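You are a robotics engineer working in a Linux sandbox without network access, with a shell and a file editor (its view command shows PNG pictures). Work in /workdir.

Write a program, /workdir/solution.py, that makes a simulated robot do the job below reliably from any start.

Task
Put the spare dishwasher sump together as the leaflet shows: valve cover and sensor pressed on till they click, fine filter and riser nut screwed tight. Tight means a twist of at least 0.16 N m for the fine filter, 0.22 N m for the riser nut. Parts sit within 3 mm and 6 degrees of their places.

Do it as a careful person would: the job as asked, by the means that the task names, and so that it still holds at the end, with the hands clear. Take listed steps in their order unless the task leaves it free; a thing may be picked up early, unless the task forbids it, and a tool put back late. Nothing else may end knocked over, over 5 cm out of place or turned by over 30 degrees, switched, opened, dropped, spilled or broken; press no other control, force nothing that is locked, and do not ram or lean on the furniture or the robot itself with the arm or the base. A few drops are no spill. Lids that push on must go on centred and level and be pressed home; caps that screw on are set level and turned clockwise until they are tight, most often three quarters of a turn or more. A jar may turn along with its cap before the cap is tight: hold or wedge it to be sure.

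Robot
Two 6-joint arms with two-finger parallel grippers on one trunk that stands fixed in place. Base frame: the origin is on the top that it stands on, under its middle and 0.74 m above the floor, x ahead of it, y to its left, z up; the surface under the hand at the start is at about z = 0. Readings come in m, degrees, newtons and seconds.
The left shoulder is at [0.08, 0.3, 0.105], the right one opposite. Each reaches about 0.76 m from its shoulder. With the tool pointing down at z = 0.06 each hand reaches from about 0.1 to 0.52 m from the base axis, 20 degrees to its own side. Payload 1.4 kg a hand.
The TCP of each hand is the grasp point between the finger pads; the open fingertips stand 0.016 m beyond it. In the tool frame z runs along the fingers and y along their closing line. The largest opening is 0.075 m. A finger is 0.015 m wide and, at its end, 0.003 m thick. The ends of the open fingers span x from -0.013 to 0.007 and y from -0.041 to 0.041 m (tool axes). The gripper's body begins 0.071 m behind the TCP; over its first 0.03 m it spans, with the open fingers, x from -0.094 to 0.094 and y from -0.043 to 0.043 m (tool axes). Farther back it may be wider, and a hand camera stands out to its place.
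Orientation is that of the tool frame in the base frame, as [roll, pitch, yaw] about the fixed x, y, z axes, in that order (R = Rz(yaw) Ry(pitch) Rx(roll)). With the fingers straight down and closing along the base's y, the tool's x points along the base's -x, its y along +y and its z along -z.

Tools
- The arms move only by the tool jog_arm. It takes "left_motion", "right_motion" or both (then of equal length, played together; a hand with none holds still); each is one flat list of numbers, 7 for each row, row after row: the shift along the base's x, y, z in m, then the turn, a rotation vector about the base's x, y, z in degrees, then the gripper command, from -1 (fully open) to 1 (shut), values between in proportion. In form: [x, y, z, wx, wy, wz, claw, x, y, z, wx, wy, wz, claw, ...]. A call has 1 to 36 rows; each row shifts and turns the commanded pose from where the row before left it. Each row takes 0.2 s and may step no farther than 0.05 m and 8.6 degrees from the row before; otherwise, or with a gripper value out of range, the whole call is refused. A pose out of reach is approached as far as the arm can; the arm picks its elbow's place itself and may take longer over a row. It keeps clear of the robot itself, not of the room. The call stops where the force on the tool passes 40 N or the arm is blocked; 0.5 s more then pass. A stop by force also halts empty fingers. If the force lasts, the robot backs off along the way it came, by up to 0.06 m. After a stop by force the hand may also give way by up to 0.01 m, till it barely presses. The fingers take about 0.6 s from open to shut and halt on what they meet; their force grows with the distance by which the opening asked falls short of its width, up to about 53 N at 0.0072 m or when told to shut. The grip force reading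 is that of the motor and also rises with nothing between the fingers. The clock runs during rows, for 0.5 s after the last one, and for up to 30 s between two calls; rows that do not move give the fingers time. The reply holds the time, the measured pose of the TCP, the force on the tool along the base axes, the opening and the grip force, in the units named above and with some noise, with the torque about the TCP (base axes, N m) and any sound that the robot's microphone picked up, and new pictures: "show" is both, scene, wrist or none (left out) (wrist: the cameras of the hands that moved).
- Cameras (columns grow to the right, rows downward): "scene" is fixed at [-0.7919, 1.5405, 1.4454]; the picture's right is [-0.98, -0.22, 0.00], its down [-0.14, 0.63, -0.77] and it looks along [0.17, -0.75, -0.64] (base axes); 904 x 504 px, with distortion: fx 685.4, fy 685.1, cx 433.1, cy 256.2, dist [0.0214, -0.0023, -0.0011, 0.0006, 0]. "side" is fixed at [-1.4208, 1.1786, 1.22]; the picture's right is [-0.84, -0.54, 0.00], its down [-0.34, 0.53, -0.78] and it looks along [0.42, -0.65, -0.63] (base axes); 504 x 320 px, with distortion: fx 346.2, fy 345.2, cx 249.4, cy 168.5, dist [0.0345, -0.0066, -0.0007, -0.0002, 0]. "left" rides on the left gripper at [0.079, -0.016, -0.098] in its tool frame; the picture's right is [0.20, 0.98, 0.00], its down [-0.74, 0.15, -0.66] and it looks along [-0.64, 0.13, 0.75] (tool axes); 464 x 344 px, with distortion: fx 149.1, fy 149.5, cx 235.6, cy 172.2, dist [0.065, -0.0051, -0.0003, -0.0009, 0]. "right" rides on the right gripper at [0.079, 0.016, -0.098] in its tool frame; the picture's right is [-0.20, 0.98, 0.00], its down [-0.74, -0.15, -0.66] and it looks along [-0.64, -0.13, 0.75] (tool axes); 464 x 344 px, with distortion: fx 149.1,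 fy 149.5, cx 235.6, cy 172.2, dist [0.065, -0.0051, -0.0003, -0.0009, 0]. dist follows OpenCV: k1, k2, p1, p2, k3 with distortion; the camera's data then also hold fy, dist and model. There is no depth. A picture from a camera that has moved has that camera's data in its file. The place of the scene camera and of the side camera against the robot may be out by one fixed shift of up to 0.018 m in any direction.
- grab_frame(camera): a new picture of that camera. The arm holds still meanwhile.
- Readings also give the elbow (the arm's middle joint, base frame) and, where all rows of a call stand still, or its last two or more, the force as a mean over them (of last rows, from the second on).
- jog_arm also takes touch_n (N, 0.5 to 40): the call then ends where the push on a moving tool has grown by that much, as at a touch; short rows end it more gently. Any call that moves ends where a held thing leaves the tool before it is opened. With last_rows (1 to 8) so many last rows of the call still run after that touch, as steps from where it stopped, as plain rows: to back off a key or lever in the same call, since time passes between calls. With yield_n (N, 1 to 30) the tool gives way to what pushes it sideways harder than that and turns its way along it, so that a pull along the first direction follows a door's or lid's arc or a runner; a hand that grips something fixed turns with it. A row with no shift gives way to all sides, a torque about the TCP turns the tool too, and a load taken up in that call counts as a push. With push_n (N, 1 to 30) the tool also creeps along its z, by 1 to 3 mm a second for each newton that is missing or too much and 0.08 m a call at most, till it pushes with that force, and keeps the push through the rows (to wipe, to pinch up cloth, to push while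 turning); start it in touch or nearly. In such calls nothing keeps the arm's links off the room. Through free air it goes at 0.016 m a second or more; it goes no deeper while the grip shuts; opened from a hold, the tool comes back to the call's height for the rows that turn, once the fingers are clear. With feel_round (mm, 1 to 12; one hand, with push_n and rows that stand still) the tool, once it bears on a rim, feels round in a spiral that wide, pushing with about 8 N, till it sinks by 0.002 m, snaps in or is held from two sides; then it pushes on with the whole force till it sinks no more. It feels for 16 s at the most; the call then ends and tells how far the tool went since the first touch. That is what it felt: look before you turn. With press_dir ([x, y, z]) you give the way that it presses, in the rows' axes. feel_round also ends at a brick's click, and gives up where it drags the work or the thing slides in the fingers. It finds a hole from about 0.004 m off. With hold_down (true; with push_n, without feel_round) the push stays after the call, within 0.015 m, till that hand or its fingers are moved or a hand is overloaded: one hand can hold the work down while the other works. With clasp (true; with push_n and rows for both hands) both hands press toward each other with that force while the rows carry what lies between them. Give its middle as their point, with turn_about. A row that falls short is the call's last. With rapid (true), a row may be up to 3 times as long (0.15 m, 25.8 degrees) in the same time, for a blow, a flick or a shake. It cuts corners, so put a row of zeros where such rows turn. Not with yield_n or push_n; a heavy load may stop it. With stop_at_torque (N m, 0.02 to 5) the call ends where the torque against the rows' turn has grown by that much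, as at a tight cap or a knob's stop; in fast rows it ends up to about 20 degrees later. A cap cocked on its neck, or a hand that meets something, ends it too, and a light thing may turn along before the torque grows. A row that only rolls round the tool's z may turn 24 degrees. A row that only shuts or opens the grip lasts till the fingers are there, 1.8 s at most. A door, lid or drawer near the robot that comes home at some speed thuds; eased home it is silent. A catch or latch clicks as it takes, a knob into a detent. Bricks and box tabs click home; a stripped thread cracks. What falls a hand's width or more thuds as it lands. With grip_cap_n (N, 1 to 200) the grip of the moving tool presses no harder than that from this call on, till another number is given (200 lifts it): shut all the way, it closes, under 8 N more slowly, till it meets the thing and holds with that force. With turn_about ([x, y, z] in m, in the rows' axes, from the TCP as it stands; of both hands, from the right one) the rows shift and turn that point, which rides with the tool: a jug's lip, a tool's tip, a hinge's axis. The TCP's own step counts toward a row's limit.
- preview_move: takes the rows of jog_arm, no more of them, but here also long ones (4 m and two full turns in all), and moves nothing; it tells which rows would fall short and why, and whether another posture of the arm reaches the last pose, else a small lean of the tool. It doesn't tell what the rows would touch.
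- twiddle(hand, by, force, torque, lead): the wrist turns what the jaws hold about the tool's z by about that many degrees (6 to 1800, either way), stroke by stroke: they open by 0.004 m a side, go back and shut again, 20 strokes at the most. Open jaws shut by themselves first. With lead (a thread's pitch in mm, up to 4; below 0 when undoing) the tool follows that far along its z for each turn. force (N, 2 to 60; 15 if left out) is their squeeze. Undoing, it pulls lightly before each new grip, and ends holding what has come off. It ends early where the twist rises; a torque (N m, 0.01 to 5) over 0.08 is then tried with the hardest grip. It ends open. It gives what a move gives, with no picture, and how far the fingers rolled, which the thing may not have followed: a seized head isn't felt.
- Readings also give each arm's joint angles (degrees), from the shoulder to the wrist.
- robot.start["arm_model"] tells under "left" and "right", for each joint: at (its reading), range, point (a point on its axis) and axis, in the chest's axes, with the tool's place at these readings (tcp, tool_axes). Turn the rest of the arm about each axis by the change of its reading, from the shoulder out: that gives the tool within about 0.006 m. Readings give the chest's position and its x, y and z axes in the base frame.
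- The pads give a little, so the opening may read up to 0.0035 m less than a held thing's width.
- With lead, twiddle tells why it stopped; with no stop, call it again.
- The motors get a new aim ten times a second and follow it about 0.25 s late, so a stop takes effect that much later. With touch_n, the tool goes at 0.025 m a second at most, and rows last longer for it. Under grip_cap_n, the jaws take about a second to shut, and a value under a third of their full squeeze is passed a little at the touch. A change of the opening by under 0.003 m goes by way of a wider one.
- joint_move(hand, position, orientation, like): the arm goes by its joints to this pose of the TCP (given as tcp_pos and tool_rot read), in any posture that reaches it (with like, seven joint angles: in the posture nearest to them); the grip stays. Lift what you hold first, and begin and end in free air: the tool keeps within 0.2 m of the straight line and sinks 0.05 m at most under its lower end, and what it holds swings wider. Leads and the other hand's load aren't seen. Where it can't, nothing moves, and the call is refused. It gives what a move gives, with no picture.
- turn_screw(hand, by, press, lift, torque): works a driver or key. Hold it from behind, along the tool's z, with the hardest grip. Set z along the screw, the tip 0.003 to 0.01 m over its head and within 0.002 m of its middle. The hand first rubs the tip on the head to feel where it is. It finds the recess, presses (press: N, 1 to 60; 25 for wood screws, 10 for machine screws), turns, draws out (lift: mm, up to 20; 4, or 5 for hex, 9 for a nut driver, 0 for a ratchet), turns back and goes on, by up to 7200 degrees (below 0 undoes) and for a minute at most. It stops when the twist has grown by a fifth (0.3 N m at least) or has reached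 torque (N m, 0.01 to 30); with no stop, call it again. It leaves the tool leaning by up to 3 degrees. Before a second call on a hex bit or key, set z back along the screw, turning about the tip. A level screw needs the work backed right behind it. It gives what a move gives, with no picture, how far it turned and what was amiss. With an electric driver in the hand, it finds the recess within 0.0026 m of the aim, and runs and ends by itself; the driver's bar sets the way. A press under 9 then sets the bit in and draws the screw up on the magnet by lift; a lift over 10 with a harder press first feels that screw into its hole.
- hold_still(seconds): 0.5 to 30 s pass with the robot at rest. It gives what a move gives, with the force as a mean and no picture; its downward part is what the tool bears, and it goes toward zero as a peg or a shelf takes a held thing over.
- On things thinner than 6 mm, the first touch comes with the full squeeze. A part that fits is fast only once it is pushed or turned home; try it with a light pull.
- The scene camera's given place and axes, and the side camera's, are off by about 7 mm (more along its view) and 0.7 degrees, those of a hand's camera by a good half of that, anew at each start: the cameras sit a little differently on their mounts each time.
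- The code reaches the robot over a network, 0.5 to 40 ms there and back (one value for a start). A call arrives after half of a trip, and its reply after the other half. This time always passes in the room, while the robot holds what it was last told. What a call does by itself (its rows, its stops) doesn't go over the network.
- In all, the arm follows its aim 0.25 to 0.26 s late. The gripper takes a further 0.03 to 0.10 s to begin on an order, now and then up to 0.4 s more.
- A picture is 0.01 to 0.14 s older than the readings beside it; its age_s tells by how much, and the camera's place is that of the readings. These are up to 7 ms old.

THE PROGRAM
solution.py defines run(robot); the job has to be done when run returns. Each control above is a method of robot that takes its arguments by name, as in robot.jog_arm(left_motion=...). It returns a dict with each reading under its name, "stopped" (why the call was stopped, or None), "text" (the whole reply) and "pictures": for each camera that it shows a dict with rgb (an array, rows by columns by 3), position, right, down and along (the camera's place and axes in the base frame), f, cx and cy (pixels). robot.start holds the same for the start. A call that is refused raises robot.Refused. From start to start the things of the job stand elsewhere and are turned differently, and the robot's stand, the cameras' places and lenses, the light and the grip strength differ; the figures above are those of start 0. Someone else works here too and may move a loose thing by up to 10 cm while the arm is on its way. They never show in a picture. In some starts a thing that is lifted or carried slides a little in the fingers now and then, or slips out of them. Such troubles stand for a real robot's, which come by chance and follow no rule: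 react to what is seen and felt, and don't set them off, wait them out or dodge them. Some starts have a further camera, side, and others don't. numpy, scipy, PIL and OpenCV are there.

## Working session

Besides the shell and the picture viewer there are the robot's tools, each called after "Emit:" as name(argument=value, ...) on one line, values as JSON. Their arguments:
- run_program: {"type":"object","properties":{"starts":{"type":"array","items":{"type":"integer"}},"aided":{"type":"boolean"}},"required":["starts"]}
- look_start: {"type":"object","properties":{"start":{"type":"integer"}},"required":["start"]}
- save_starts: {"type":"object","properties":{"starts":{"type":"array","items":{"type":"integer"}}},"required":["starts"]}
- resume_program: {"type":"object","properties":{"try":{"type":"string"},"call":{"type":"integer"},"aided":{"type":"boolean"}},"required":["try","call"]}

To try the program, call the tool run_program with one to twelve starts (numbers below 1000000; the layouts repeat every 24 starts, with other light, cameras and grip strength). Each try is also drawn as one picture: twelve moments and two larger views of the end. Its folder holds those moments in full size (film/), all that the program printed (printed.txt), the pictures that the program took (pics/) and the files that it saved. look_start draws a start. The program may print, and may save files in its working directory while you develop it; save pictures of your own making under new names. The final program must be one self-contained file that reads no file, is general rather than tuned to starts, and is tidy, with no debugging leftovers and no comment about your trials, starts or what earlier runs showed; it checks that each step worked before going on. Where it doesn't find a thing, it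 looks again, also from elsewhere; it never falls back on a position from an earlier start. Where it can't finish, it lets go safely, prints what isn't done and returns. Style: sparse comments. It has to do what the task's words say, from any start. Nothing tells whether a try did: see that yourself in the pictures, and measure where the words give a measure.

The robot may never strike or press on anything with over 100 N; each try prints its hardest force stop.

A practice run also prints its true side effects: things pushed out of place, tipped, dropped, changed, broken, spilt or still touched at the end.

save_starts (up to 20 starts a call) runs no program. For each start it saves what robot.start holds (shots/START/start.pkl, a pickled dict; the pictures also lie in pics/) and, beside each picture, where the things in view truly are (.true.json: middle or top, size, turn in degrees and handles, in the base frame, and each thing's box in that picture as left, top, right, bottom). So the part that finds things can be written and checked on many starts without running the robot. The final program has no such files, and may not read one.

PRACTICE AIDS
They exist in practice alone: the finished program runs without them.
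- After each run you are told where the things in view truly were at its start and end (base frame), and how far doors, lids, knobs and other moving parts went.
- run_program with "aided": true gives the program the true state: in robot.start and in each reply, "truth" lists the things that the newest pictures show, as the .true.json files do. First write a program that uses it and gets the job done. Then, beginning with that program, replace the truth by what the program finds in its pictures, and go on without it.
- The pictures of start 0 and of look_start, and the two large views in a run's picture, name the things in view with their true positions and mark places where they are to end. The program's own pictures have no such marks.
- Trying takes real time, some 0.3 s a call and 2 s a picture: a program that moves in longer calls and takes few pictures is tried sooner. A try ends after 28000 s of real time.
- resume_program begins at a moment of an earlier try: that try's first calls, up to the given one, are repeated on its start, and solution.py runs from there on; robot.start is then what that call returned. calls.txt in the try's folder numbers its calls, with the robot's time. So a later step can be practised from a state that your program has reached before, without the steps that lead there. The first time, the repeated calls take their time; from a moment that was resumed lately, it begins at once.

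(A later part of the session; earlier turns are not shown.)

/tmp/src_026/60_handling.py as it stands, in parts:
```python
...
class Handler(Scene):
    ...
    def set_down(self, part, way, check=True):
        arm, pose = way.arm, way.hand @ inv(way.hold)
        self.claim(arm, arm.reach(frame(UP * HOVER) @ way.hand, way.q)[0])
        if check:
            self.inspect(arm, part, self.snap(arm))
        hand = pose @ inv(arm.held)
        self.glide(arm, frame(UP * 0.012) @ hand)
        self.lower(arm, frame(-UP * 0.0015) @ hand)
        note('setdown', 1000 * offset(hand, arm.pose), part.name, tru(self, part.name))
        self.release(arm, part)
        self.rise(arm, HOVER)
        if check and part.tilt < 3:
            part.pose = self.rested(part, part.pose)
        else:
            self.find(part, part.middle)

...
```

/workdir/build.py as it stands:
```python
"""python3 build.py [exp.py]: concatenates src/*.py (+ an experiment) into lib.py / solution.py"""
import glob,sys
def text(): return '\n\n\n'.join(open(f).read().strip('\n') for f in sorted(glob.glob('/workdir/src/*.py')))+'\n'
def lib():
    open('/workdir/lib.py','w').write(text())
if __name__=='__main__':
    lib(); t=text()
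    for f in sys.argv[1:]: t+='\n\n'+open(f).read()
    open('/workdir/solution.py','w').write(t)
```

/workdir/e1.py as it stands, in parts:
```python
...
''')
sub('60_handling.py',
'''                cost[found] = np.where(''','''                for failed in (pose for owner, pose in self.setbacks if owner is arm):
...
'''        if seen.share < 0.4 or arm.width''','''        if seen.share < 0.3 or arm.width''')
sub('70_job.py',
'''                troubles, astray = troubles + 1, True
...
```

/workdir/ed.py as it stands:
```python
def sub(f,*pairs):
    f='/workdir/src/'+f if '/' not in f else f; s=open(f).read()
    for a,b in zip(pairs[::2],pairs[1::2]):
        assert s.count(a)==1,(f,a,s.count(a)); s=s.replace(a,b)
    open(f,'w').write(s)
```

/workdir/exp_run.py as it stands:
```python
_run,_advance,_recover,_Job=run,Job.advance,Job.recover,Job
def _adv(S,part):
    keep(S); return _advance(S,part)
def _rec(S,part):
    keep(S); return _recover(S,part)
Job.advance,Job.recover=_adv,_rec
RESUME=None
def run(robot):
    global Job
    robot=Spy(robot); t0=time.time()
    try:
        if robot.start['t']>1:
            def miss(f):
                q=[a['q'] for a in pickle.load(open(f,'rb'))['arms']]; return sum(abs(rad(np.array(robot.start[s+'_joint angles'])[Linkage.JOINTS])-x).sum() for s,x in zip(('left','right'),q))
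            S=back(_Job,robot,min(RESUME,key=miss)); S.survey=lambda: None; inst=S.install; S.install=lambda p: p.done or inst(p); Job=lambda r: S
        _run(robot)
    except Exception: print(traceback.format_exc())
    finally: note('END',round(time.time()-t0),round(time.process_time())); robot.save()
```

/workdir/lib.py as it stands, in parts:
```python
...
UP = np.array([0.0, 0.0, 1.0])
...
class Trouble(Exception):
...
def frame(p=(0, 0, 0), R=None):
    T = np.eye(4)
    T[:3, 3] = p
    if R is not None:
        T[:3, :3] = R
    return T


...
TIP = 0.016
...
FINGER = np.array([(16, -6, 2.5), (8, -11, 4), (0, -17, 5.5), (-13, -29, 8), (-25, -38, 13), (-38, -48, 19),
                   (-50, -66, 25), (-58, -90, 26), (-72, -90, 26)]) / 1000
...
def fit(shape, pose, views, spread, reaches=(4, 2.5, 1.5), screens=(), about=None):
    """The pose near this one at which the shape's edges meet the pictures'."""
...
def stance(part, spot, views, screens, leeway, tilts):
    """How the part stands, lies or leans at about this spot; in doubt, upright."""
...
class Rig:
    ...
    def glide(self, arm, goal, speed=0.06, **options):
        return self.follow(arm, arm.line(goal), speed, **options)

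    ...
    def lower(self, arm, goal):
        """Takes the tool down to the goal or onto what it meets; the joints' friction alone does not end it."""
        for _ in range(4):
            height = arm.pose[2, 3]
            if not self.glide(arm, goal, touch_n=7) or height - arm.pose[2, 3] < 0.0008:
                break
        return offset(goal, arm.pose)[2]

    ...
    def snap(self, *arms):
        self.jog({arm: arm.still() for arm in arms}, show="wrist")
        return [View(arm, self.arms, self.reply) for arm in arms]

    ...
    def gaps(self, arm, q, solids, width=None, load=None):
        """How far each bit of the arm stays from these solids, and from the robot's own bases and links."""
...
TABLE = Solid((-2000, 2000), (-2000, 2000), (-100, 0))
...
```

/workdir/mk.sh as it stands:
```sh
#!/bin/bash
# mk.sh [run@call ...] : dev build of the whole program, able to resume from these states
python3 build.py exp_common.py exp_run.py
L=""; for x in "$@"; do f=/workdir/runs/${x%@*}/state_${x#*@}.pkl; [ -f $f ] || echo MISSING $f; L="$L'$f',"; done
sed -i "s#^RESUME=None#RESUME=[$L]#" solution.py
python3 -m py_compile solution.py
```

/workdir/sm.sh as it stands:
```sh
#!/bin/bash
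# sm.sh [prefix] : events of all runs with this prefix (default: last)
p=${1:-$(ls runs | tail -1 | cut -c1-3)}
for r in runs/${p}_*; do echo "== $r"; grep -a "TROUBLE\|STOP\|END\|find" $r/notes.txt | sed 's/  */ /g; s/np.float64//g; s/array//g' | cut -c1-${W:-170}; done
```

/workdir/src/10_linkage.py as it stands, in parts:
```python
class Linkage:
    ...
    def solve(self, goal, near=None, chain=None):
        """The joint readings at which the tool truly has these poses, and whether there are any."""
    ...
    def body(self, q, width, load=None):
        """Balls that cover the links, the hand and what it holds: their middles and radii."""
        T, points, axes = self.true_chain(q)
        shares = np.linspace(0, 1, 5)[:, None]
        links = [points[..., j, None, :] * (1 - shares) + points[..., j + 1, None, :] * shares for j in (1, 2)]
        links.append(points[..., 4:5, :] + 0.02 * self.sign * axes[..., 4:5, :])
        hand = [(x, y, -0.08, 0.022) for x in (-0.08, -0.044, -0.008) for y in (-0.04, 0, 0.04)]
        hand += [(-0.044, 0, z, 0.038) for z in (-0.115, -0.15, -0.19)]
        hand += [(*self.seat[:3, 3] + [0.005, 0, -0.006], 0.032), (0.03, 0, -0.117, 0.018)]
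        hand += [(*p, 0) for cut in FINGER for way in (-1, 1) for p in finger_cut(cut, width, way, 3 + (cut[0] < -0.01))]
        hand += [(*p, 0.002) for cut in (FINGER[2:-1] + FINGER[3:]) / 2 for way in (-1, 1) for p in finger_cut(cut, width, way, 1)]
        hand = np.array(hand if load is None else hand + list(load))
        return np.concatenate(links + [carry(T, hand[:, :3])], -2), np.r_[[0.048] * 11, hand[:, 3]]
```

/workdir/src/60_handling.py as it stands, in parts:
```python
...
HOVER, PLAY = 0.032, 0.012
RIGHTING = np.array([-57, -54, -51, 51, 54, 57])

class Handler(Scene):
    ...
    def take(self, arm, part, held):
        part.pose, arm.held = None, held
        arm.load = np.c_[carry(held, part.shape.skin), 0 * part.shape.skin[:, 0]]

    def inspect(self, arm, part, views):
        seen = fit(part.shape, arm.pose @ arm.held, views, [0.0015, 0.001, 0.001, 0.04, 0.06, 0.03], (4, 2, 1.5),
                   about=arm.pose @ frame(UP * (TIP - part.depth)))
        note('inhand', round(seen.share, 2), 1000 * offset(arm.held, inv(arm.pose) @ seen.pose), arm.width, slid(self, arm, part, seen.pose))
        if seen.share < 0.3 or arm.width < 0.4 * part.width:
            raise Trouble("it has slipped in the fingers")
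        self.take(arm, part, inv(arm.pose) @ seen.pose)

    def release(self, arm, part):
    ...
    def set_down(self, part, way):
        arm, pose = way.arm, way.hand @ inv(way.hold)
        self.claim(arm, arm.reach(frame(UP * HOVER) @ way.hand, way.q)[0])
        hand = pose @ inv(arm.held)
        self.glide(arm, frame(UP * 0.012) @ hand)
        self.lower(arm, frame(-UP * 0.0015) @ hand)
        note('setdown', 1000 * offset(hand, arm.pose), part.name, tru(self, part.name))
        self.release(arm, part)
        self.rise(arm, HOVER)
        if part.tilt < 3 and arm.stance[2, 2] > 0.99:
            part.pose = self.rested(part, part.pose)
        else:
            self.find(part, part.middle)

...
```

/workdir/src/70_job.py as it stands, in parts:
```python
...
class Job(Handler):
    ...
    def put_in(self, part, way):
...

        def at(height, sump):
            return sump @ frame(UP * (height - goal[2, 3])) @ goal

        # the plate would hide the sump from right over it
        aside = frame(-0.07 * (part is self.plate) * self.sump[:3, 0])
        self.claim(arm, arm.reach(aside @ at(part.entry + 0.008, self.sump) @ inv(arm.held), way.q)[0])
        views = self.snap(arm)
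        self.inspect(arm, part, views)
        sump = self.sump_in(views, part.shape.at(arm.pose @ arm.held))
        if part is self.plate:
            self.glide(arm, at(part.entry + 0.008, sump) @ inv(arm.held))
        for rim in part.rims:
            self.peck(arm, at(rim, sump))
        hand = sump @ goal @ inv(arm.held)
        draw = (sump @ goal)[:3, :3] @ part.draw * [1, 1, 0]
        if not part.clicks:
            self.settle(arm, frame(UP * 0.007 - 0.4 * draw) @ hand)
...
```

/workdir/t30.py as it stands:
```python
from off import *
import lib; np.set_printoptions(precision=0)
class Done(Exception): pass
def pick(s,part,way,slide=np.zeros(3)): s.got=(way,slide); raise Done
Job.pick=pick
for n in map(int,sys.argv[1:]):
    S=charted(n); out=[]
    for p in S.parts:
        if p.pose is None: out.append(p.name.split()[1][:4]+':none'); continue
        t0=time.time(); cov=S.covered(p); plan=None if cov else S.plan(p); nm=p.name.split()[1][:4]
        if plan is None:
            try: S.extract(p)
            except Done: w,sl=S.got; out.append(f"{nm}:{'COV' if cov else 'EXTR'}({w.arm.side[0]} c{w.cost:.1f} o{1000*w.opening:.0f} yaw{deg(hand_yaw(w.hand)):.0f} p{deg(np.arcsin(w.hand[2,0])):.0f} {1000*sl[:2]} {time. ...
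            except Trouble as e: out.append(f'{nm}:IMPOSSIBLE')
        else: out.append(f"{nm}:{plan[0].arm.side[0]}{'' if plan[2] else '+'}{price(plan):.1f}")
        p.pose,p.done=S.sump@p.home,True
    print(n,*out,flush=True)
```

```bash
cd /workdir && cat > e2.py <<'E'
from ed import sub
sub('10_linkage.py','[0.005, 0, -0.006], 0.032)','[0.005, 0, -0.006], 0.03)',
'''        hand += [(*p, 0) for cut in FINGER for way''','''        hand += [(*p, 0.006 * (cut[0] < -0.055)) for cut in FINGER for way''')
sub('60_handling.py','RIGHTING = np.array([-57, -54, -51, 51, 54, 57])','RIGHTING = np.r_[-57:-44:3, 45:58:3]',
'''        seen = fit(part.shape, arm.pose @ arm.held, views, [0.0015, 0.001, 0.001, 0.04, 0.06, 0.03], (4, 2, 1.5),
                   about=arm.pose @ frame(UP * (TIP - part.depth)))
''','''        """Notes how the part sits in the fingers, in which it may have slid down; tells whether it shows there."""
        fits = [fit(part.shape, frame(-UP * slide) @ arm.pose @ arm.held, views, [0.0015, 0.001, 0.001, 0.04, 0.06, 0.03],
                    (4, 2, 1.5), about=arm.pose @ frame(UP * (TIP - part.depth))) for slide in (0, 0.003, 0.006, 0.009)]
        seen = max(fits, key=lambda seen: seen.odds + 7 * (seen is fits[0]))
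''',
'''        if seen.share < 0.3 or arm.width < 0.4 * part.width:
            raise Trouble("it has slipped in the fingers")
        self.take(arm, part, inv(arm.pose) @ seen.pose)
''','''        if arm.width < 0.4 * part.width:
            raise Trouble("it has slipped out of the fingers")
        if seen.share > 0.3:
            self.take(arm, part, inv(arm.pose) @ seen.pose)
        return seen.share > 0.3
''',
'''        hand = pose @ inv(arm.held)
        self.glide(arm, frame(UP * 0.012) @ hand)
        self.lower(arm, frame(-UP * 0.0015) @ hand)
''','''        self.inspect(arm, part, self.snap(arm))
        hand = pose @ inv(arm.held)
        if self.gaps(arm, arm.solve(hand, way.q)[0], [TABLE]).min() < 0:
            hand = frame((pose - way.hand @ arm.held)[:3, 3]) @ way.hand
        self.glide(arm, frame(UP * 0.012) @ hand)
        early = self.lower(arm, frame(-UP * 0.0015) @ hand) > 0.004
''',
'''        if part.tilt < 3 and arm.stance[2, 2] > 0.99:''','''        if part.tilt < 3 and arm.stance[2, 2] > 0.99 and not early:''')
sub('70_job.py','''        self.inspect(arm, part, views)
        sump =''','''        if not self.inspect(arm, part, views):
            raise Trouble("it has shifted in the fingers")
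        sump =''')
E
python3 e2.py; (python3 t30.py 4 9 14 16 20 2 0 1 3 5 6 7 > /tmp/a.txt 2>&1 &  python3 t30.py 8 10 11 12 13 15 17 18 19 21 22 23 > /tmp/b.txt 2>&1; wait; cat /tmp/a.txt /tmp/b.txt)
```

```text
4 seal:l0.7 ball:l0.8 sens:EXTR(r c0.7 o31 yaw-19 p0 [0. 0.] 1s) cove:l0.8 plat:l+0.4 nut:r+1.6 filt:l1.0 stra:r+0.5
9 seal:l0.8 ball:l0.8 sens:l+5.5 cove:l0.8 plat:l0.2 nut:l0.5 filt:r+0.7 stra:none
14 seal:l0.8 ball:r1.1 sens:r+1.9 cove:r+1.6 plat:l0.8 nut:COV(r c3.2 o48 yaw120 p20 [-15.  26.] 3s) filt:l0.2 stra:l+0.9
16 seal:l0.8 ball:l0.8 sens:r+1.4 cove:r+1.5 plat:l0.3 nut:l0.5 filt:r+0.3 stra:r+0.4
20 seal:l0.7 ball:r1.1 sens:l+6.1 cove:r+1.6 plat:l0.2 nut:l0.5 filt:r+0.3 stra:r+0.5
2 seal:l0.8 ball:r0.9 sens:l0.5 cove:l0.7 plat:l+0.5 nut:r+1.3 filt:l0.2 stra:COV(r c1.1 o42 yaw95 p-0 [-2. 30.] 5s)
0 seal:l0.9 ball:l0.8 sens:l0.6 cove:l0.8 plat:l0.4 nut:r+1.3 filt:r+0.7 stra:r+0.4
1 seal:l0.8 ball:l0.9 sens:r0.8 cove:r+1.5 plat:l0.4 nut:l0.5 filt:r+0.3 stra:l+0.6
3 seal:l0.8 ball:l0.8 sens:r1.3 cove:r+1.6 plat:l0.2 nut:r+1.3 filt:l0.4 stra:r+1.1
5 seal:l0.8 ball:r1.2 sens:r0.7 cove:r1.7 plat:l0.2 nut:r+1.3 filt:none stra:r+0.3
6 seal:r0.8 ball:r0.8 sens:r0.5 cove:COV(r c6.3 o35 yaw75 p20 [ 8. 29.] 2s) plat:r0.5 nut:r0.6 filt:r0.2 stra:COV(r c1.3 o44 yaw-79 p-20 [-6. 29.] 5s)
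7 seal:l0.8 ball:l0.9 sens:l0.5 cove:r+1.5 plat:l+0.5 nut:COV(r c1.4 o48 yaw120 p-0 [-9. 16.] 3s) filt:l0.7 stra:COV(r c1.0 o43 yaw73 p0 [ 9. 29.] 4s)
8 seal:l0.8 ball:l0.8 sens:r1.2 cove:l0.7 plat:l0.3 nut:l0.5 filt:r+0.3 stra:r+0.9
10 seal:l0.8 ball:r0.8 sens:r0.5 cove:COV(r c12.7 o35 yaw-60 p-20 [-15.  26.] 2s) plat:l0.3 nut:r0.7 filt:r0.7 stra:r+0.5
11 seal:l0.8 ball:l0.8 sens:l0.5 cove:r+1.6 plat:l0.6 nut:r+1.4 filt:l0.2 stra:r+0.5
12 seal:l0.8 ball:l0.8 sens:l0.5 cove:r+1.5 plat:l0.2 nut:l0.7 filt:r+0.3 stra:r+0.4
13 seal:l0.8 ball:l0.8 sens:l0.5 cove:l0.8 plat:l0.2 nut:r+2.0 filt:l0.3 stra:COV(r c0.7 o61 yaw84 p0 [ 3. 30.] 5s)
15 seal:l0.8 ball:r1.0 sens:r0.7 cove:r1.5 plat:l+0.4 nut:r+1.4 filt:r+0.5 stra:r+0.6
17 seal:l0.8 ball:r1.0 sens:r0.5 cove:r0.7 plat:l+0.6 nut:r0.6 filt:r0.2 stra:COV(r c2.2 o39 yaw-65 p-20 [-13.  27.] 3s)
18 seal:l0.9 ball:r0.9 sens:r0.7 cove:l1.0 plat:l0.3 nut:r1.5 filt:l0.3 stra:r+0.5
19 seal:l0.7 ball:l0.9 sens:l0.5 cove:l0.7 plat:l0.3 nut:l0.5 filt:l0.3 stra:r+0.5
21 seal:l0.7 ball:r0.8 sens:r+1.1 cove:l0.9 plat:l+0.6 nut:r+1.4 filt:r+0.3 stra:l0.4
22 seal:l0.7 ball:l0.8 sens:r+1.0 cove:l0.7 plat:l0.1 nut:COV(r c2.4 o48 yaw135 p20 [-21.  21.] 3s) filt:r+0.4 stra:l0.4
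23 seal:l0.8 ball:l0.9 sens:r+0.8 cove:l0.7 plat:l0.3 nut:l0.7 filt:l0.3 stra:l0.4
```

```bash
cd /workdir; ./mk.sh
```

```text
(no output)
```

Emit:
run_program(starts=[72,73,75,77,80,83,84,85], aided=true)

```text
start 72: the program ran to its end; ended at 1287 s after 611 calls; force stops 0; side effects: none; picture: runs/029_start72/film.png
truly, at the start (base frame, m): spare sump unit middle [0.319, 0.159, 0.041], turned -91.0 degrees; valve ball middle [0.105, 0.045, 0.008], turned -162.0 degrees; riser seal middle [0.207, 0.387, 0.016], turned -81.0 degrees; sieve plate middle [0.227, 0.458, 0.025], turned 161.0 degrees; coarse strainer middle [0.376, -0.162, 0.029], turned 140.0 degrees; valve cover middle [0.31, -0.104, 0.012], turned 136.0 degrees; water sensor middle [0.107, -0.017, 0.01], turned -61.0 degrees; fine filter middle [0.303, -0.259, 0.034], turned -104.0 degrees; riser nut middle [0.281, -0.165, 0.013], turned 38.0 degrees; red tea towel middle [0.35, -0.327, 0.02], its own corners [[0.226, -0.326, 0.001], [0.316, -0.373, 0.001], [0.474, -0.258, 0.001], [0.396, -0.364, 0.02]], 19% lying open; blue parts tray middle [0.284, 0.399, 0.008], turned -81.0 degrees; beige parts tray middle [0.309, -0.091, 0.007], turned -88.0 degrees; sump leaflet middle [0.61, 0.17, 0.133], turned -91.0 degrees; green glass cloth middle [0.303, 0.647, 0.022], its own corners [[0.358, 0.699, 0.007], [0.318, 0.6, 0.001], [0.367, 0.617, 0.032], [0.238, 0.773, 0.001]], 25% lying open
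truly, at the end (base frame, m): spare sump unit middle [0.319, 0.159, 0.041], turned -91.0 degrees; riser seal middle [0.32, 0.111, 0.057], turned 30.0 degrees; sieve plate middle [0.301, 0.159, 0.072], turned -91.0 degrees; coarse strainer middle [0.21, 0.016, 0.025], turned -2.0 degrees; fine filter middle [0.302, 0.202, 0.048], turned 43.0 degrees; riser nut middle [0.32, 0.111, 0.073], turned 9.0 degrees; blue parts tray middle [0.284, 0.399, 0.008], turned -81.0 degrees; red tea towel middle [0.35, -0.327, 0.02], its own corners [[0.226, -0.326, 0.001], [0.316, -0.373, 0.001], [0.474, -0.258, 0.001], [0.396, -0.364, 0.02]], 19% lying open; green glass cloth middle [0.303, 0.647, 0.022], its own corners [[0.358, 0.699, 0.007], [0.318, 0.6, 0.001], [0.367, 0.617, 0.032], [0.238, 0.773, 0.001]], 25% lying open; beige parts tray middle [0.309, -0.091, 0.007], turned -88.0 degrees
coarse strainer: it has slipped out of the fingers
coarse strainer: the coarse strainer is nowhere to be seen
coarse strainer: the coarse strainer is nowhere to be seen
coarse strainer: the coarse strainer is nowhere to be seen
coarse strainer: the coarse strainer is nowhere to be seen
coarse strainer: the fingers missed it
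Stopped: the coarse strainer could not be fitted
Not done: coarse strainer

start 73: the program ran to its end; ended at 1047 s after 504 calls; force stops 0; side effects: none; picture: runs/029_start73/film.png
truly, at the start (base frame, m): spare sump unit middle [0.262, 0.201, 0.041], turned -87.0 degrees; valve ball middle [0.178, -0.099, 0.012], turned -173.0 degrees; riser seal middle [0.159, 0.431, 0.016], turned -87.0 degrees; sieve plate middle [0.266, 0.436, 0.026], turned -87.0 degrees; coarse strainer middle [0.095, 0.103, 0.025], turned -132.0 degrees; valve cover middle [0.074, -0.159, 0.008], turned -21.0 degrees; water sensor middle [0.105, -0.101, 0.01], turned 176.0 degrees; fine filter middle [0.403, -0.168, 0.034], turned -110.0 degrees; riser nut middle [0.216, -0.067, 0.013], turned -144.0 degrees; red tea towel middle [0.315, -0.288, 0.021], its own corners [[0.189, -0.292, 0.001], [0.281, -0.338, 0.001], [0.454, -0.237, 0.001], [0.345, -0.334, 0.023]], 19% lying open; sump leaflet middle [0.55, 0.191, 0.133], turned -90.0 degrees; beige parts tray middle [0.266, -0.044, 0.007], turned -90.0 degrees; blue parts tray middle [0.236, 0.435, 0.008], turned -87.0 degrees; green glass cloth middle [0.268, 0.682, 0.022], its own corners [[0.322, 0.734, 0.007], [0.283, 0.636, 0.001], [0.331, 0.653, 0.032], [0.203, 0.808, 0.001]], 25% lying open
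truly, at the end (base frame, m): spare sump unit middle [0.262, 0.201, 0.041], turned -87.0 degrees; riser seal middle [0.266, 0.153, 0.057], turned 169.0 degrees; sieve plate middle [0.243, 0.199, 0.072], turned -87.0 degrees; coarse strainer middle [0.095, 0.103, 0.025], turned -132.0 degrees; valve cover middle [0.217, 0.187, 0.051], turned 110.0 degrees; fine filter middle [0.242, 0.242, 0.048], turned 49.0 degrees; riser nut middle [0.266, 0.153, 0.073], turned -128.0 degrees; red tea towel middle [0.315, -0.288, 0.021], its own corners [[0.189, -0.292, 0.001], [0.281, -0.338, 0.001], [0.454, -0.237, 0.001], [0.345, -0.334, 0.023]], 19% lying open; blue parts tray middle [0.237, 0.435, 0.008], turned -88.0 degrees; beige parts tray middle [0.266, -0.044, 0.007], turned -90.0 degrees; green glass cloth middle [0.268, 0.682, 0.022], its own corners [[0.322, 0.734, 0.007], [0.283, 0.636, 0.001], [0.331, 0.653, 0.032], [0.203, 0.808, 0.001]], 25% lying open; sump leaflet middle [0.55, 0.191, 0.133], turned -90.0 degrees
fine filter: it is not at its place
fine filter: it is not at its place
fine filter: the fine filter is nowhere to be seen
fine filter: no hand can take it from where it lies
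fine filter: the fine filter is nowhere to be seen
fine filter: no hand can take it from where it lies
Stopped: the fine filter could not be fitted
Not done: fine filter, coarse strainer

start 75: the program ran to its end; ended at 792 s after 474 calls; force stops 0; side effects: none; picture: runs/029_start75/film.png
truly, at the start (base frame, m): spare sump unit middle [0.3, 0.156, 0.041], turned -87.0 degrees; riser seal middle [0.223, 0.39, 0.016], turned -90.0 degrees; sieve plate middle [0.389, 0.45, 0.025], turned -70.0 degrees; coarse strainer middle [0.438, -0.086, 0.025], turned -138.0 degrees; valve cover middle [0.256, -0.154, 0.012], turned -170.0 degrees; water sensor middle [0.417, -0.246, 0.01], turned -166.0 degrees; fine filter middle [0.363, -0.027, 0.038], turned -90.0 degrees; riser nut middle [0.078, -0.121, 0.009], turned -123.0 degrees; red tea towel middle [0.35, -0.323, 0.021], its own corners [[0.225, -0.327, 0.001], [0.316, -0.373, 0.001], [0.49, -0.273, 0.001], [0.38, -0.37, 0.023]], 19% lying open; blue parts tray middle [0.301, 0.39, 0.008], turned -90.0 degrees; beige parts tray middle [0.301, -0.079, 0.007], turned -90.0 degrees; sump leaflet middle [0.586, 0.156, 0.133], turned -90.0 degrees; green glass cloth middle [0.303, 0.647, 0.022], its own corners [[0.358, 0.699, 0.007], [0.318, 0.6, 0.001], [0.367, 0.617, 0.032], [0.238, 0.773, 0.001]], 25% lying open; spares tray middle [0.361, 0.316, -0.306], turned -90.0 degrees; beige narrow tray middle [0.311, -0.184, -0.305], turned -90.0 degrees
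truly, at the end (base frame, m): spare sump unit middle [0.3, 0.156, 0.041], turned -87.0 degrees; riser seal middle [0.304, 0.108, 0.057], turned 149.0 degrees; sieve plate middle [0.282, 0.155, 0.072], turned -86.0 degrees; coarse strainer middle [0.28, 0.198, 0.077], turned -87.0 degrees; fine filter middle [0.28, 0.197, 0.048], turned 86.0 degrees; riser nut middle [0.305, 0.108, 0.073], turned -71.0 degrees; blue parts tray middle [0.301, 0.39, 0.008], turned -90.0 degrees; red tea towel middle [0.35, -0.323, 0.021], its own corners [[0.225, -0.327, 0.001], [0.316, -0.373, 0.001], [0.49, -0.273, 0.001], [0.38, -0.37, 0.023]], 19% lying open; green glass cloth middle [0.303, 0.647, 0.022], its own corners [[0.358, 0.699, 0.007], [0.318, 0.6, 0.001], [0.367, 0.617, 0.032], [0.238, 0.773, 0.001]], 25% lying open; beige parts tray middle [0.301, -0.079, 0.007], turned -90.0 degrees
valve cover: it does not go in
The sump is assembled.

start 77: the program ran to its end; ended at 828 s after 491 calls; force stops 0; side effects: none; picture: runs/029_start77/film.png
truly, at the start (base frame, m): spare sump unit middle [0.313, 0.155, 0.041], turned -86.0 degrees; valve ball middle [0.442, -0.06, 0.008], turned -93.0 degrees; riser seal middle [0.204, 0.382, 0.016], turned -86.0 degrees; sieve plate middle [0.311, 0.39, 0.026], turned -86.0 degrees; coarse strainer middle [0.101, 0.038, 0.025], turned 145.0 degrees; valve cover middle [0.413, -0.229, 0.008], turned -144.0 degrees; fine filter middle [0.244, -0.111, 0.038], turned -56.0 degrees; red tea towel middle [0.35, -0.323, 0.021], its own corners [[0.225, -0.327, 0.001], [0.316, -0.373, 0.001], [0.49, -0.273, 0.001], [0.38, -0.37, 0.023]], 19% lying open; blue parts tray middle [0.281, 0.388, 0.008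], turned -86.0 degrees; beige parts tray middle [0.305, -0.086, 0.007], turned -97.0 degrees; sump leaflet middle [0.599, 0.165, 0.133], turned -93.0 degrees; green glass cloth middle [0.303, 0.647, 0.022], its own corners [[0.358, 0.699, 0.007], [0.318, 0.6, 0.001], [0.367, 0.617, 0.032], [0.238, 0.773, 0.001]], 25% lying open; beige narrow tray middle [0.311, -0.184, -0.305], turned -90.0 degrees; spray disc middle [0.241, -0.184, -0.302], turned -90.0 degrees
truly, at the end (base frame, m): spare sump unit middle [0.314, 0.155, 0.041], turned -86.0 degrees; sieve plate middle [0.295, 0.153, 0.072], turned -86.0 degrees; coarse strainer middle [0.293, 0.196, 0.077], turned 94.0 degrees; fine filter middle [0.293, 0.196, 0.048], turned 154.0 degrees; riser nut middle [0.319, 0.107, 0.073], turned 165.0 degrees; blue parts tray middle [0.281, 0.388, 0.008], turned -86.0 degrees; red tea towel middle [0.35, -0.323, 0.021], its own corners [[0.225, -0.327, 0.001], [0.316, -0.373, 0.001], [0.49, -0.273, 0.001], [0.38, -0.37, 0.023]], 19% lying open; green glass cloth middle [0.303, 0.647, 0.022], its own corners [[0.358, 0.699, 0.007], [0.318, 0.6, 0.001], [0.367, 0.617, 0.032], [0.238, 0.773, 0.001]], 25% lying open; beige parts tray middle [0.305, -0.086, 0.007], turned -97.0 degrees; sump leaflet middle [0.599, 0.165, 0.133], turned -93.0 degrees
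valve cover: it does not go in
The sump is assembled.

start 80: the program ran to its end; ended at 644 s after 374 calls; force stops 0; side effects: none; picture: runs/029_start80/film.png
truly, at the start (base frame, m): spare sump unit middle [0.315, 0.158, 0.041], turned -88.0 degrees; valve ball middle [0.185, 0.041, 0.008], turned -67.0 degrees; sieve plate middle [0.323, 0.393, 0.026], turned -88.0 degrees; coarse strainer middle [0.435, -0.115, 0.025], turned -113.0 degrees; valve cover middle [0.142, 0.066, 0.008], turned 24.0 degrees; water sensor middle [0.339, -0.224, 0.01], turned -151.0 degrees; fine filter middle [0.327, -0.125, 0.038], turned 133.0 degrees; riser nut middle [0.15, -0.127, 0.009], turned -64.0 degrees; red tea towel middle [0.35, -0.323, 0.021], its own corners [[0.225, -0.327, 0.001], [0.316, -0.373, 0.001], [0.49, -0.273, 0.001], [0.38, -0.37, 0.023]], 19% lying open; blue parts tray middle [0.293, 0.392, 0.008], turned -88.0 degrees; beige parts tray middle [0.299, -0.085, 0.007], turned -91.0 degrees; sump leaflet middle [0.586, 0.156, 0.133], turned -90.0 degrees; green glass cloth middle [0.303, 0.647, 0.022], its own corners [[0.358, 0.699, 0.007], [0.318, 0.6, 0.001], [0.367, 0.617, 0.032], [0.238, 0.773, 0.001]], 25% lying open
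truly, at the end (base frame, m): spare sump unit middle [0.315, 0.158, 0.041], turned -88.0 degrees; sieve plate middle [0.297, 0.157, 0.072], turned -88.0 degrees; coarse strainer middle [0.296, 0.2, 0.077], turned -89.0 degrees; valve cover middle [0.27, 0.145, 0.051], turned 57.0 degrees; fine filter middle [0.296, 0.199, 0.048], turned -39.0 degrees; riser nut middle [0.319, 0.11, 0.073], turned -14.0 degrees; blue parts tray middle [0.293, 0.393, 0.008], turned -88.0 degrees; red tea towel middle [0.35, -0.323, 0.021], its own corners [[0.225, -0.327, 0.001], [0.316, -0.373, 0.001], [0.49, -0.273, 0.001], [0.38, -0.37, 0.023]], 19% lying open; green glass cloth middle [0.303, 0.647, 0.022], its own corners [[0.358, 0.699, 0.007], [0.318, 0.6, 0.001], [0.367, 0.617, 0.032], [0.238, 0.773, 0.001]], 25% lying open; beige parts tray middle [0.299, -0.085, 0.007], turned -91.0 degrees; sump leaflet middle [0.586, 0.156, 0.133], turned -90.0 degrees
The sump is assembled.

start 83: the program ran to its end; ended at 656 s after 361 calls; force stops 0; side effects: none; picture: runs/029_start83/film.png
truly, at the start (base frame, m): spare sump unit middle [0.352, 0.191, 0.041], turned -90.0 degrees; riser seal middle [0.259, 0.426, 0.016], turned -90.0 degrees; sieve plate middle [0.327, 0.513, 0.025], turned -110.0 degrees; coarse strainer middle [0.124, -0.097, 0.025], turned 142.0 degrees; valve cover middle [0.339, -0.179, 0.008], turned -78.0 degrees; water sensor middle [0.381, 0.0, 0.014], turned -165.0 degrees; fine filter middle [0.13, 0.118, 0.034], turned -135.0 degrees; riser nut middle [0.463, -0.198, 0.009], turned 119.0 degrees; red tea towel middle [0.386, -0.288, 0.021], its own corners [[0.26, -0.292, 0.001], [0.351, -0.338, 0.001], [0.525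, -0.237, 0.001], [0.416, -0.334, 0.023]], 19% lying open; blue parts tray middle [0.337, 0.426, 0.008], turned -90.0 degrees; beige parts tray middle [0.337, -0.044, 0.007], turned -78.0 degrees; sump leaflet middle [0.626, 0.193, 0.133], turned -91.0 degrees; green glass cloth middle [0.339, 0.682, 0.022], its own corners [[0.393, 0.734, 0.007], [0.354, 0.636, 0.001], [0.402, 0.653, 0.032], [0.273, 0.808, 0.001]], 25% lying open; spares tray middle [0.396, 0.351, -0.306], turned -90.0 degrees; beige narrow tray middle [0.346, -0.149, -0.305], turned -90.0 degrees; spray disc middle [0.276, -0.149, -0.302], turned -90.0 degrees
truly, at the end (base frame, m): spare sump unit middle [0.351, 0.191, 0.041], turned -90.0 degrees; sieve plate middle [0.333, 0.19, 0.072], turned -90.0 degrees; coarse strainer middle [0.334, 0.233, 0.077], turned -90.0 degrees; fine filter middle [0.334, 0.233, 0.048], turned 179.0 degrees; riser nut middle [0.354, 0.143, 0.073], turned 115.0 degrees; blue parts tray middle [0.337, 0.426, 0.008], turned -90.0 degrees; red tea towel middle [0.386, -0.288, 0.021], its own corners [[0.26, -0.292, 0.001], [0.351, -0.338, 0.001], [0.525, -0.237, 0.001], [0.416, -0.334, 0.023]], 19% lying open; green glass cloth middle [0.339, 0.682, 0.022], its own corners [[0.393, 0.734, 0.007], [0.354, 0.636, 0.001], [0.402, 0.653, 0.032], [0.273, 0.808, 0.001]], 25% lying open; beige parts tray middle [0.337, -0.044, 0.007], turned -78.0 degrees
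The sump is assembled.

start 84: the program ran to its end; ended at 692 s after 414 calls; force stops 0; side effects: none; picture: runs/029_start84/film.png
truly, at the start (base frame, m): spare sump unit middle [0.352, 0.191, 0.041], turned -90.0 degrees; riser seal middle [0.255, 0.433, 0.016], turned -90.0 degrees; sieve plate middle [0.363, 0.522, 0.025], turned -53.0 degrees; coarse strainer middle [0.47, -0.116, 0.025], turned 103.0 degrees; valve cover middle [0.102, -0.108, 0.008], turned -38.0 degrees; water sensor middle [0.173, 0.11, 0.01], turned -79.0 degrees; fine filter middle [0.409, -0.045, 0.038], turned -36.0 degrees; riser nut middle [0.207, -0.067, 0.009], turned 146.0 degrees; red tea towel middle [0.386, -0.288, 0.021], its own corners [[0.26, -0.292, 0.001], [0.351, -0.338, 0.001], [0.525, -0.237, 0.001], [0.416, -0.334, 0.023]], 19% lying open; blue parts tray middle [0.333, 0.432, 0.008], turned -90.0 degrees; beige parts tray middle [0.337, -0.044, 0.007], turned -90.0 degrees; sump leaflet middle [0.621, 0.191, 0.133], turned -90.0 degrees; green glass cloth middle [0.338, 0.686, 0.022], its own corners [[0.394, 0.733, 0.002], [0.353, 0.636, 0.001], [0.401, 0.651, 0.034], [0.276, 0.819, 0.001]], 26% lying open; drain pump motor middle [0.396, 0.191, -0.271], turned -90.0 degrees; spares tray middle [0.396, 0.351, -0.306], turned -90.0 degrees; beige narrow tray middle [0.346, -0.149, -0.305], turned -90.0 degrees
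truly, at the end (base frame, m): spare sump unit middle [0.351, 0.191, 0.041], turned -90.0 degrees; sieve plate middle [0.333, 0.19, 0.072], turned -90.0 degrees; coarse strainer middle [0.333, 0.233, 0.077], turned -91.0 degrees; fine filter middle [0.334, 0.233, 0.048], turned 126.0 degrees; riser nut middle [0.353, 0.143, 0.073], turned 22.0 degrees; blue parts tray middle [0.333, 0.432, 0.008], turned -90.0 degrees; red tea towel middle [0.386, -0.288, 0.021], its own corners [[0.26, -0.292, 0.001], [0.351, -0.338, 0.001], [0.525, -0.237, 0.001], [0.416, -0.334, 0.023]], 19% lying open; green glass cloth middle [0.337, 0.685, 0.021], its own corners [[0.394, 0.734, 0.003], [0.353, 0.636, 0.001], [0.393, 0.655, 0.042], [0.276, 0.82, 0.001]], 27% lying open; beige parts tray middle [0.337, -0.044, 0.007], turned -90.0 degrees
The sump is assembled.

start 85: the program ran to its end; ended at 340 s after 177 calls; force stops 0; side effects: none; picture: runs/029_start85/film.png
truly, at the start (base frame, m): spare sump unit middle [0.315, 0.167, 0.041], turned -87.0 degrees; valve ball middle [0.152, 0.066, 0.008], turned 27.0 degrees; riser seal middle [0.21, 0.397, 0.016], turned -87.0 degrees; sieve plate middle [0.318, 0.402, 0.026], turned -87.0 degrees; coarse strainer middle [0.344, -0.231, 0.025], turned 144.0 degrees; valve cover middle [0.067, 0.168, 0.008], turned -67.0 degrees; water sensor middle [0.255, -0.06, 0.014], turned -115.0 degrees; fine filter middle [0.363, -0.027, 0.038], turned -90.0 degrees; riser nut middle [0.434, -0.08, 0.009], turned -116.0 degrees; red tea towel middle [0.351, -0.324, 0.021], its own corners [[0.224, -0.328, 0.001], [0.316, -0.373, 0.001], [0.481, -0.265, 0.001], [0.381, -0.372, 0.021]], 19% lying open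; blue parts tray middle [0.288, 0.4, 0.008], turned -87.0 degrees; beige parts tray middle [0.301, -0.079, 0.007], turned -90.0 degrees; sump leaflet middle [0.586, 0.156, 0.133], turned -90.0 degrees; green glass cloth middle [0.303, 0.647, 0.022], its own corners [[0.358, 0.699, 0.007], [0.318, 0.6, 0.001], [0.367, 0.617, 0.032], [0.238, 0.773, 0.001]], 25% lying open; drain pump motor middle [0.361, 0.156, -0.271], turned -90.0 degrees; spares tray middle [0.361, 0.316, -0.306], turned -90.0 degrees
truly, at the end (base frame, m): spare sump unit middle [0.315, 0.167, 0.041], turned -87.0 degrees; riser seal middle [0.319, 0.119, 0.057], turned 178.0 degrees; sieve plate middle [0.318, 0.403, 0.026], turned -87.0 degrees; coarse strainer middle [0.344, -0.231, 0.025], turned 144.0 degrees; valve cover middle [0.106, 0.225, 0.008], turned -66.0 degrees; water sensor middle [0.27, 0.106, 0.051], turned 61.0 degrees; fine filter middle [0.363, -0.027, 0.038], turned -90.0 degrees; riser nut middle [0.434, -0.08, 0.009], turned -116.0 degrees; blue parts tray middle [0.288, 0.401, 0.008], turned -87.0 degrees; red tea towel middle [0.351, -0.324, 0.021], its own corners [[0.224, -0.328, 0.001], [0.316, -0.373, 0.001], [0.481, -0.265, 0.001], [0.381, -0.372, 0.021]], 19% lying open; green glass cloth middle [0.303, 0.647, 0.022], its own corners [[0.358, 0.699, 0.007], [0.318, 0.6, 0.001], [0.367, 0.617, 0.032], [0.238, 0.773, 0.001]], 25% lying open; beige parts tray middle [0.301, -0.079, 0.007], turned -90.0 degrees; sump leaflet middle [0.586, 0.156, 0.133], turned -90.0 degrees
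valve cover: the fingers missed it
valve cover: no hand can take it from where it lies
valve cover: no hand can take it from where it lies
valve cover: no hand can take it from where it lies
valve cover: no hand can take it from where it lies
valve cover: no hand can take it from where it lies
Stopped: the valve cover could not be fitted
Not done: valve cover, sieve plate, riser nut, fine filter, coarse strainer
```

```bash
cd /workdir; W=130 ./sm.sh 029 | grep -v "find_sump 0.[789]"; python3 t43.py 029 | grep -v "seal\|plate"; grep -a "filter\|sump" runs/029_start73/notes.txt | awk '$1>300' | sed 's/  */ /g; s/np.float64//g' | cut -c1-170 | head -30
```

```text
== runs/029_start72
366 TROUBLE coarse strainer it has slipped out of the fingers
372 find_sump 0.53 [-0. -0.2 1.7 -3.5 -1.2 -1.4]
409 find coarse strainer None
409 TROUBLE coarse strainer the coarse strainer is nowhere to be seen
414 find_sump 0.57 [ 0.5 -0.5 0.1 -1.7 -1.1 -3.2]
421 find coarse strainer (([206.5, 9. , 24.9]), (90.10007947810763))
459 find coarse strainer None
459 TROUBLE coarse strainer the coarse strainer is nowhere to be seen
464 find_sump 0.5 [ 0. 0. -0.2 -1.6 1. -4.4]
499 find coarse strainer None
499 TROUBLE coarse strainer the coarse strainer is nowhere to be seen
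533 find_sump 0.1 [ 38.4 -426.9 -2. 7.9 -0.7 -731.3]
557 find coarse strainer None
557 TROUBLE coarse strainer the coarse strainer is nowhere to be seen
579 find_sump 0.12 [ -32.2 -113.6 0.6 0.3 0.3 -7. ]
598 find coarse strainer (([210.6, 11.3, 25.7]), (96.41888298214559))
609 TROUBLE coarse strainer the fingers missed it
611 END 2198 193
== runs/029_start73
324 TROUBLE fine filter it is not at its place
334 find fine filter (([241.1, 244.5, 49.6]), (0.5563896141963022))
354 TROUBLE fine filter it is not at its place
366 find fine filter (([ 18. , 385.1, 30.4]), (92.52275010578374))
402 find fine filter None
402 TROUBLE fine filter the fine filter is nowhere to be seen
446 find fine filter (([ 19.2, 381.6, 30.5]), (92.79684038669312))
446 TROUBLE fine filter no hand can take it from where it lies
491 find fine filter None
491 TROUBLE fine filter the fine filter is nowhere to be seen
503 find fine filter (([134.1, 247.1, 38.7]), (90.88320300854804))
503 TROUBLE fine filter no hand can take it from where it lies
504 END 1801 128
== runs/029_start75
198 TROUBLE valve cover it does not go in
474 END 1523 66
== runs/029_start77
100 find water sensor (([ 25.2, -129.9, 9.5]), (0.00047967796594067014))
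196 TROUBLE valve cover it does not go in
207 find_sump 0.68 [ 0.5 -0.5 1.3 -2.6 1.6 -0.4]
491 END 1545 75
== runs/029_start80
374 END 1271 63
== runs/029_start83
361 END 1286 64
== runs/029_start84
414 END 1412 65
== runs/029_start85
133 TROUBLE valve cover the fingers missed it
144 find valve cover (([ 93.5, 223. , 8. ]), (0.004114857372359999))
144 TROUBLE valve cover no hand can take it from where it lies
152 find valve cover (([ 94.5, 223.1, 8. ]), (0.0014525452554929388))
152 TROUBLE valve cover no hand can take it from where it lies
160 find valve cover (([ 94.4, 223. , 8. ]), (0.0017844255239613223))
160 TROUBLE valve cover no hand can take it from where it lies
168 find valve cover (([ 94.4, 222.8, 8. ]), (0.0032545578154937137))
168 TROUBLE valve cover no hand can take it from where it lies
176 find valve cover (([ 94.1, 222.9, 8. ]), (0.0012710825947714096))
176 TROUBLE valve cover no hand can take it from where it lies
177 END 656 65
302 hover fine filter 0.95 [-4. -1.1 -0.1 1.2 -0.7 -0. ]
314 sump 0.83 [-0.1 -0.3 0.2 -1.7 0.3 -1.2]
324 sump 0.73 [-0.2 0. 0. -2.2 0.3 -3.9]
324 place fine filter 0.8 [-0.3 0.2 3.1 2.9 -8.9 0. ] {'centre': [0.242, 0.242, 0.051], 'size': [0.059, 0.059, 0.068], 'tilt': 0} 0.32
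324 TROUBLE fine filter it is not at its place
328 find_sump 0.85 [-0.1 -0.5 0. -1.9 0.1 -0.1]
334 spot fine filter 0 [404. 147. 0.] 0.39 0.6 0.002479
334 spot fine filter 0 [116. 231. 0.] 0.22 0.51 0.02196
334 spot fine filter 0 [ 5. 225. 0.] 0.35 0.48 0.0389
334 spot fine filter 0 [404. 57. 0.] 0.41 0.28 -0.008567
334 spot fine filter 0.01 [392. 150. 10.] 0.28 0.54 0.01147
334 spot fine filter 0.01 [ 17. 228. 10.] 0.4 0.36 0.01991
334 spot fine filter 0.01 [122. 234. 10.] 0.21 0.49 0.04317
334 spot fine filter 0.01 [392. 66. 10.] 0.33 0.31 -0.005285
334 spot fine filter 0.006 [398. 147. 6.] 0.41 0.46 -0.9284
334 spot fine filter 0.006 [ 14. 225. 6.] 0.53 0.53 0.8722
334 spot fine filter 0.025 [ 35. 225. 25.] 0.42 0.43 0.003616
334 spot fine filter 0.025 [371. 153. 25.] 0.38 0.38 0.01966
334 spot fine filter 0.025 [380. 264. 25.] 0.37 0.71 0.01562
334 spot fine filter 0.025 [374. 81. 25.] 0.4 0.38 -0.01736
334 sump 0.84 [ 0.3 0.3 -0.2 -0.2 -0.4 1. ]
334 place fine filter 0.8 [-0.7 0.7 1.3 8.2 3.4 -0. ] {'centre': [0.242, 0.242, 0.051], 'size': [0.059, 0.059, 0.068], 'tilt': 0} 0.49
334 find fine filter (array([241.1, 244.5, 49.6]), (0.5563896141963022))
354 sump 0.95 [-0.2 0.4 -0.1 -0.5 0.4 2.9]
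354 place fine filter 0.71 [-0. 0. 1. 12.1 4.1 -0. ] {'centre': [0.242, 0.242, 0.048], 'size': [0.059, 0.059, 0.068], 'tilt': 0} 0.34
354 TROUBLE fine filter it is not at its place
360 find_sump 0.85 [-0.7 -0.4 -0.2 -2.5 3.2 -2.1]
366 spot fine filter 0 [ 35. 225. 0.] 0.17 0.7 -0.02816
366 spot fine filter 0 [104. 216. 0.] 0.13 0.61 0.005087
366 spot fine filter 0 [ 17. 381. 0.] 0.62 0.89 -0.04402
```

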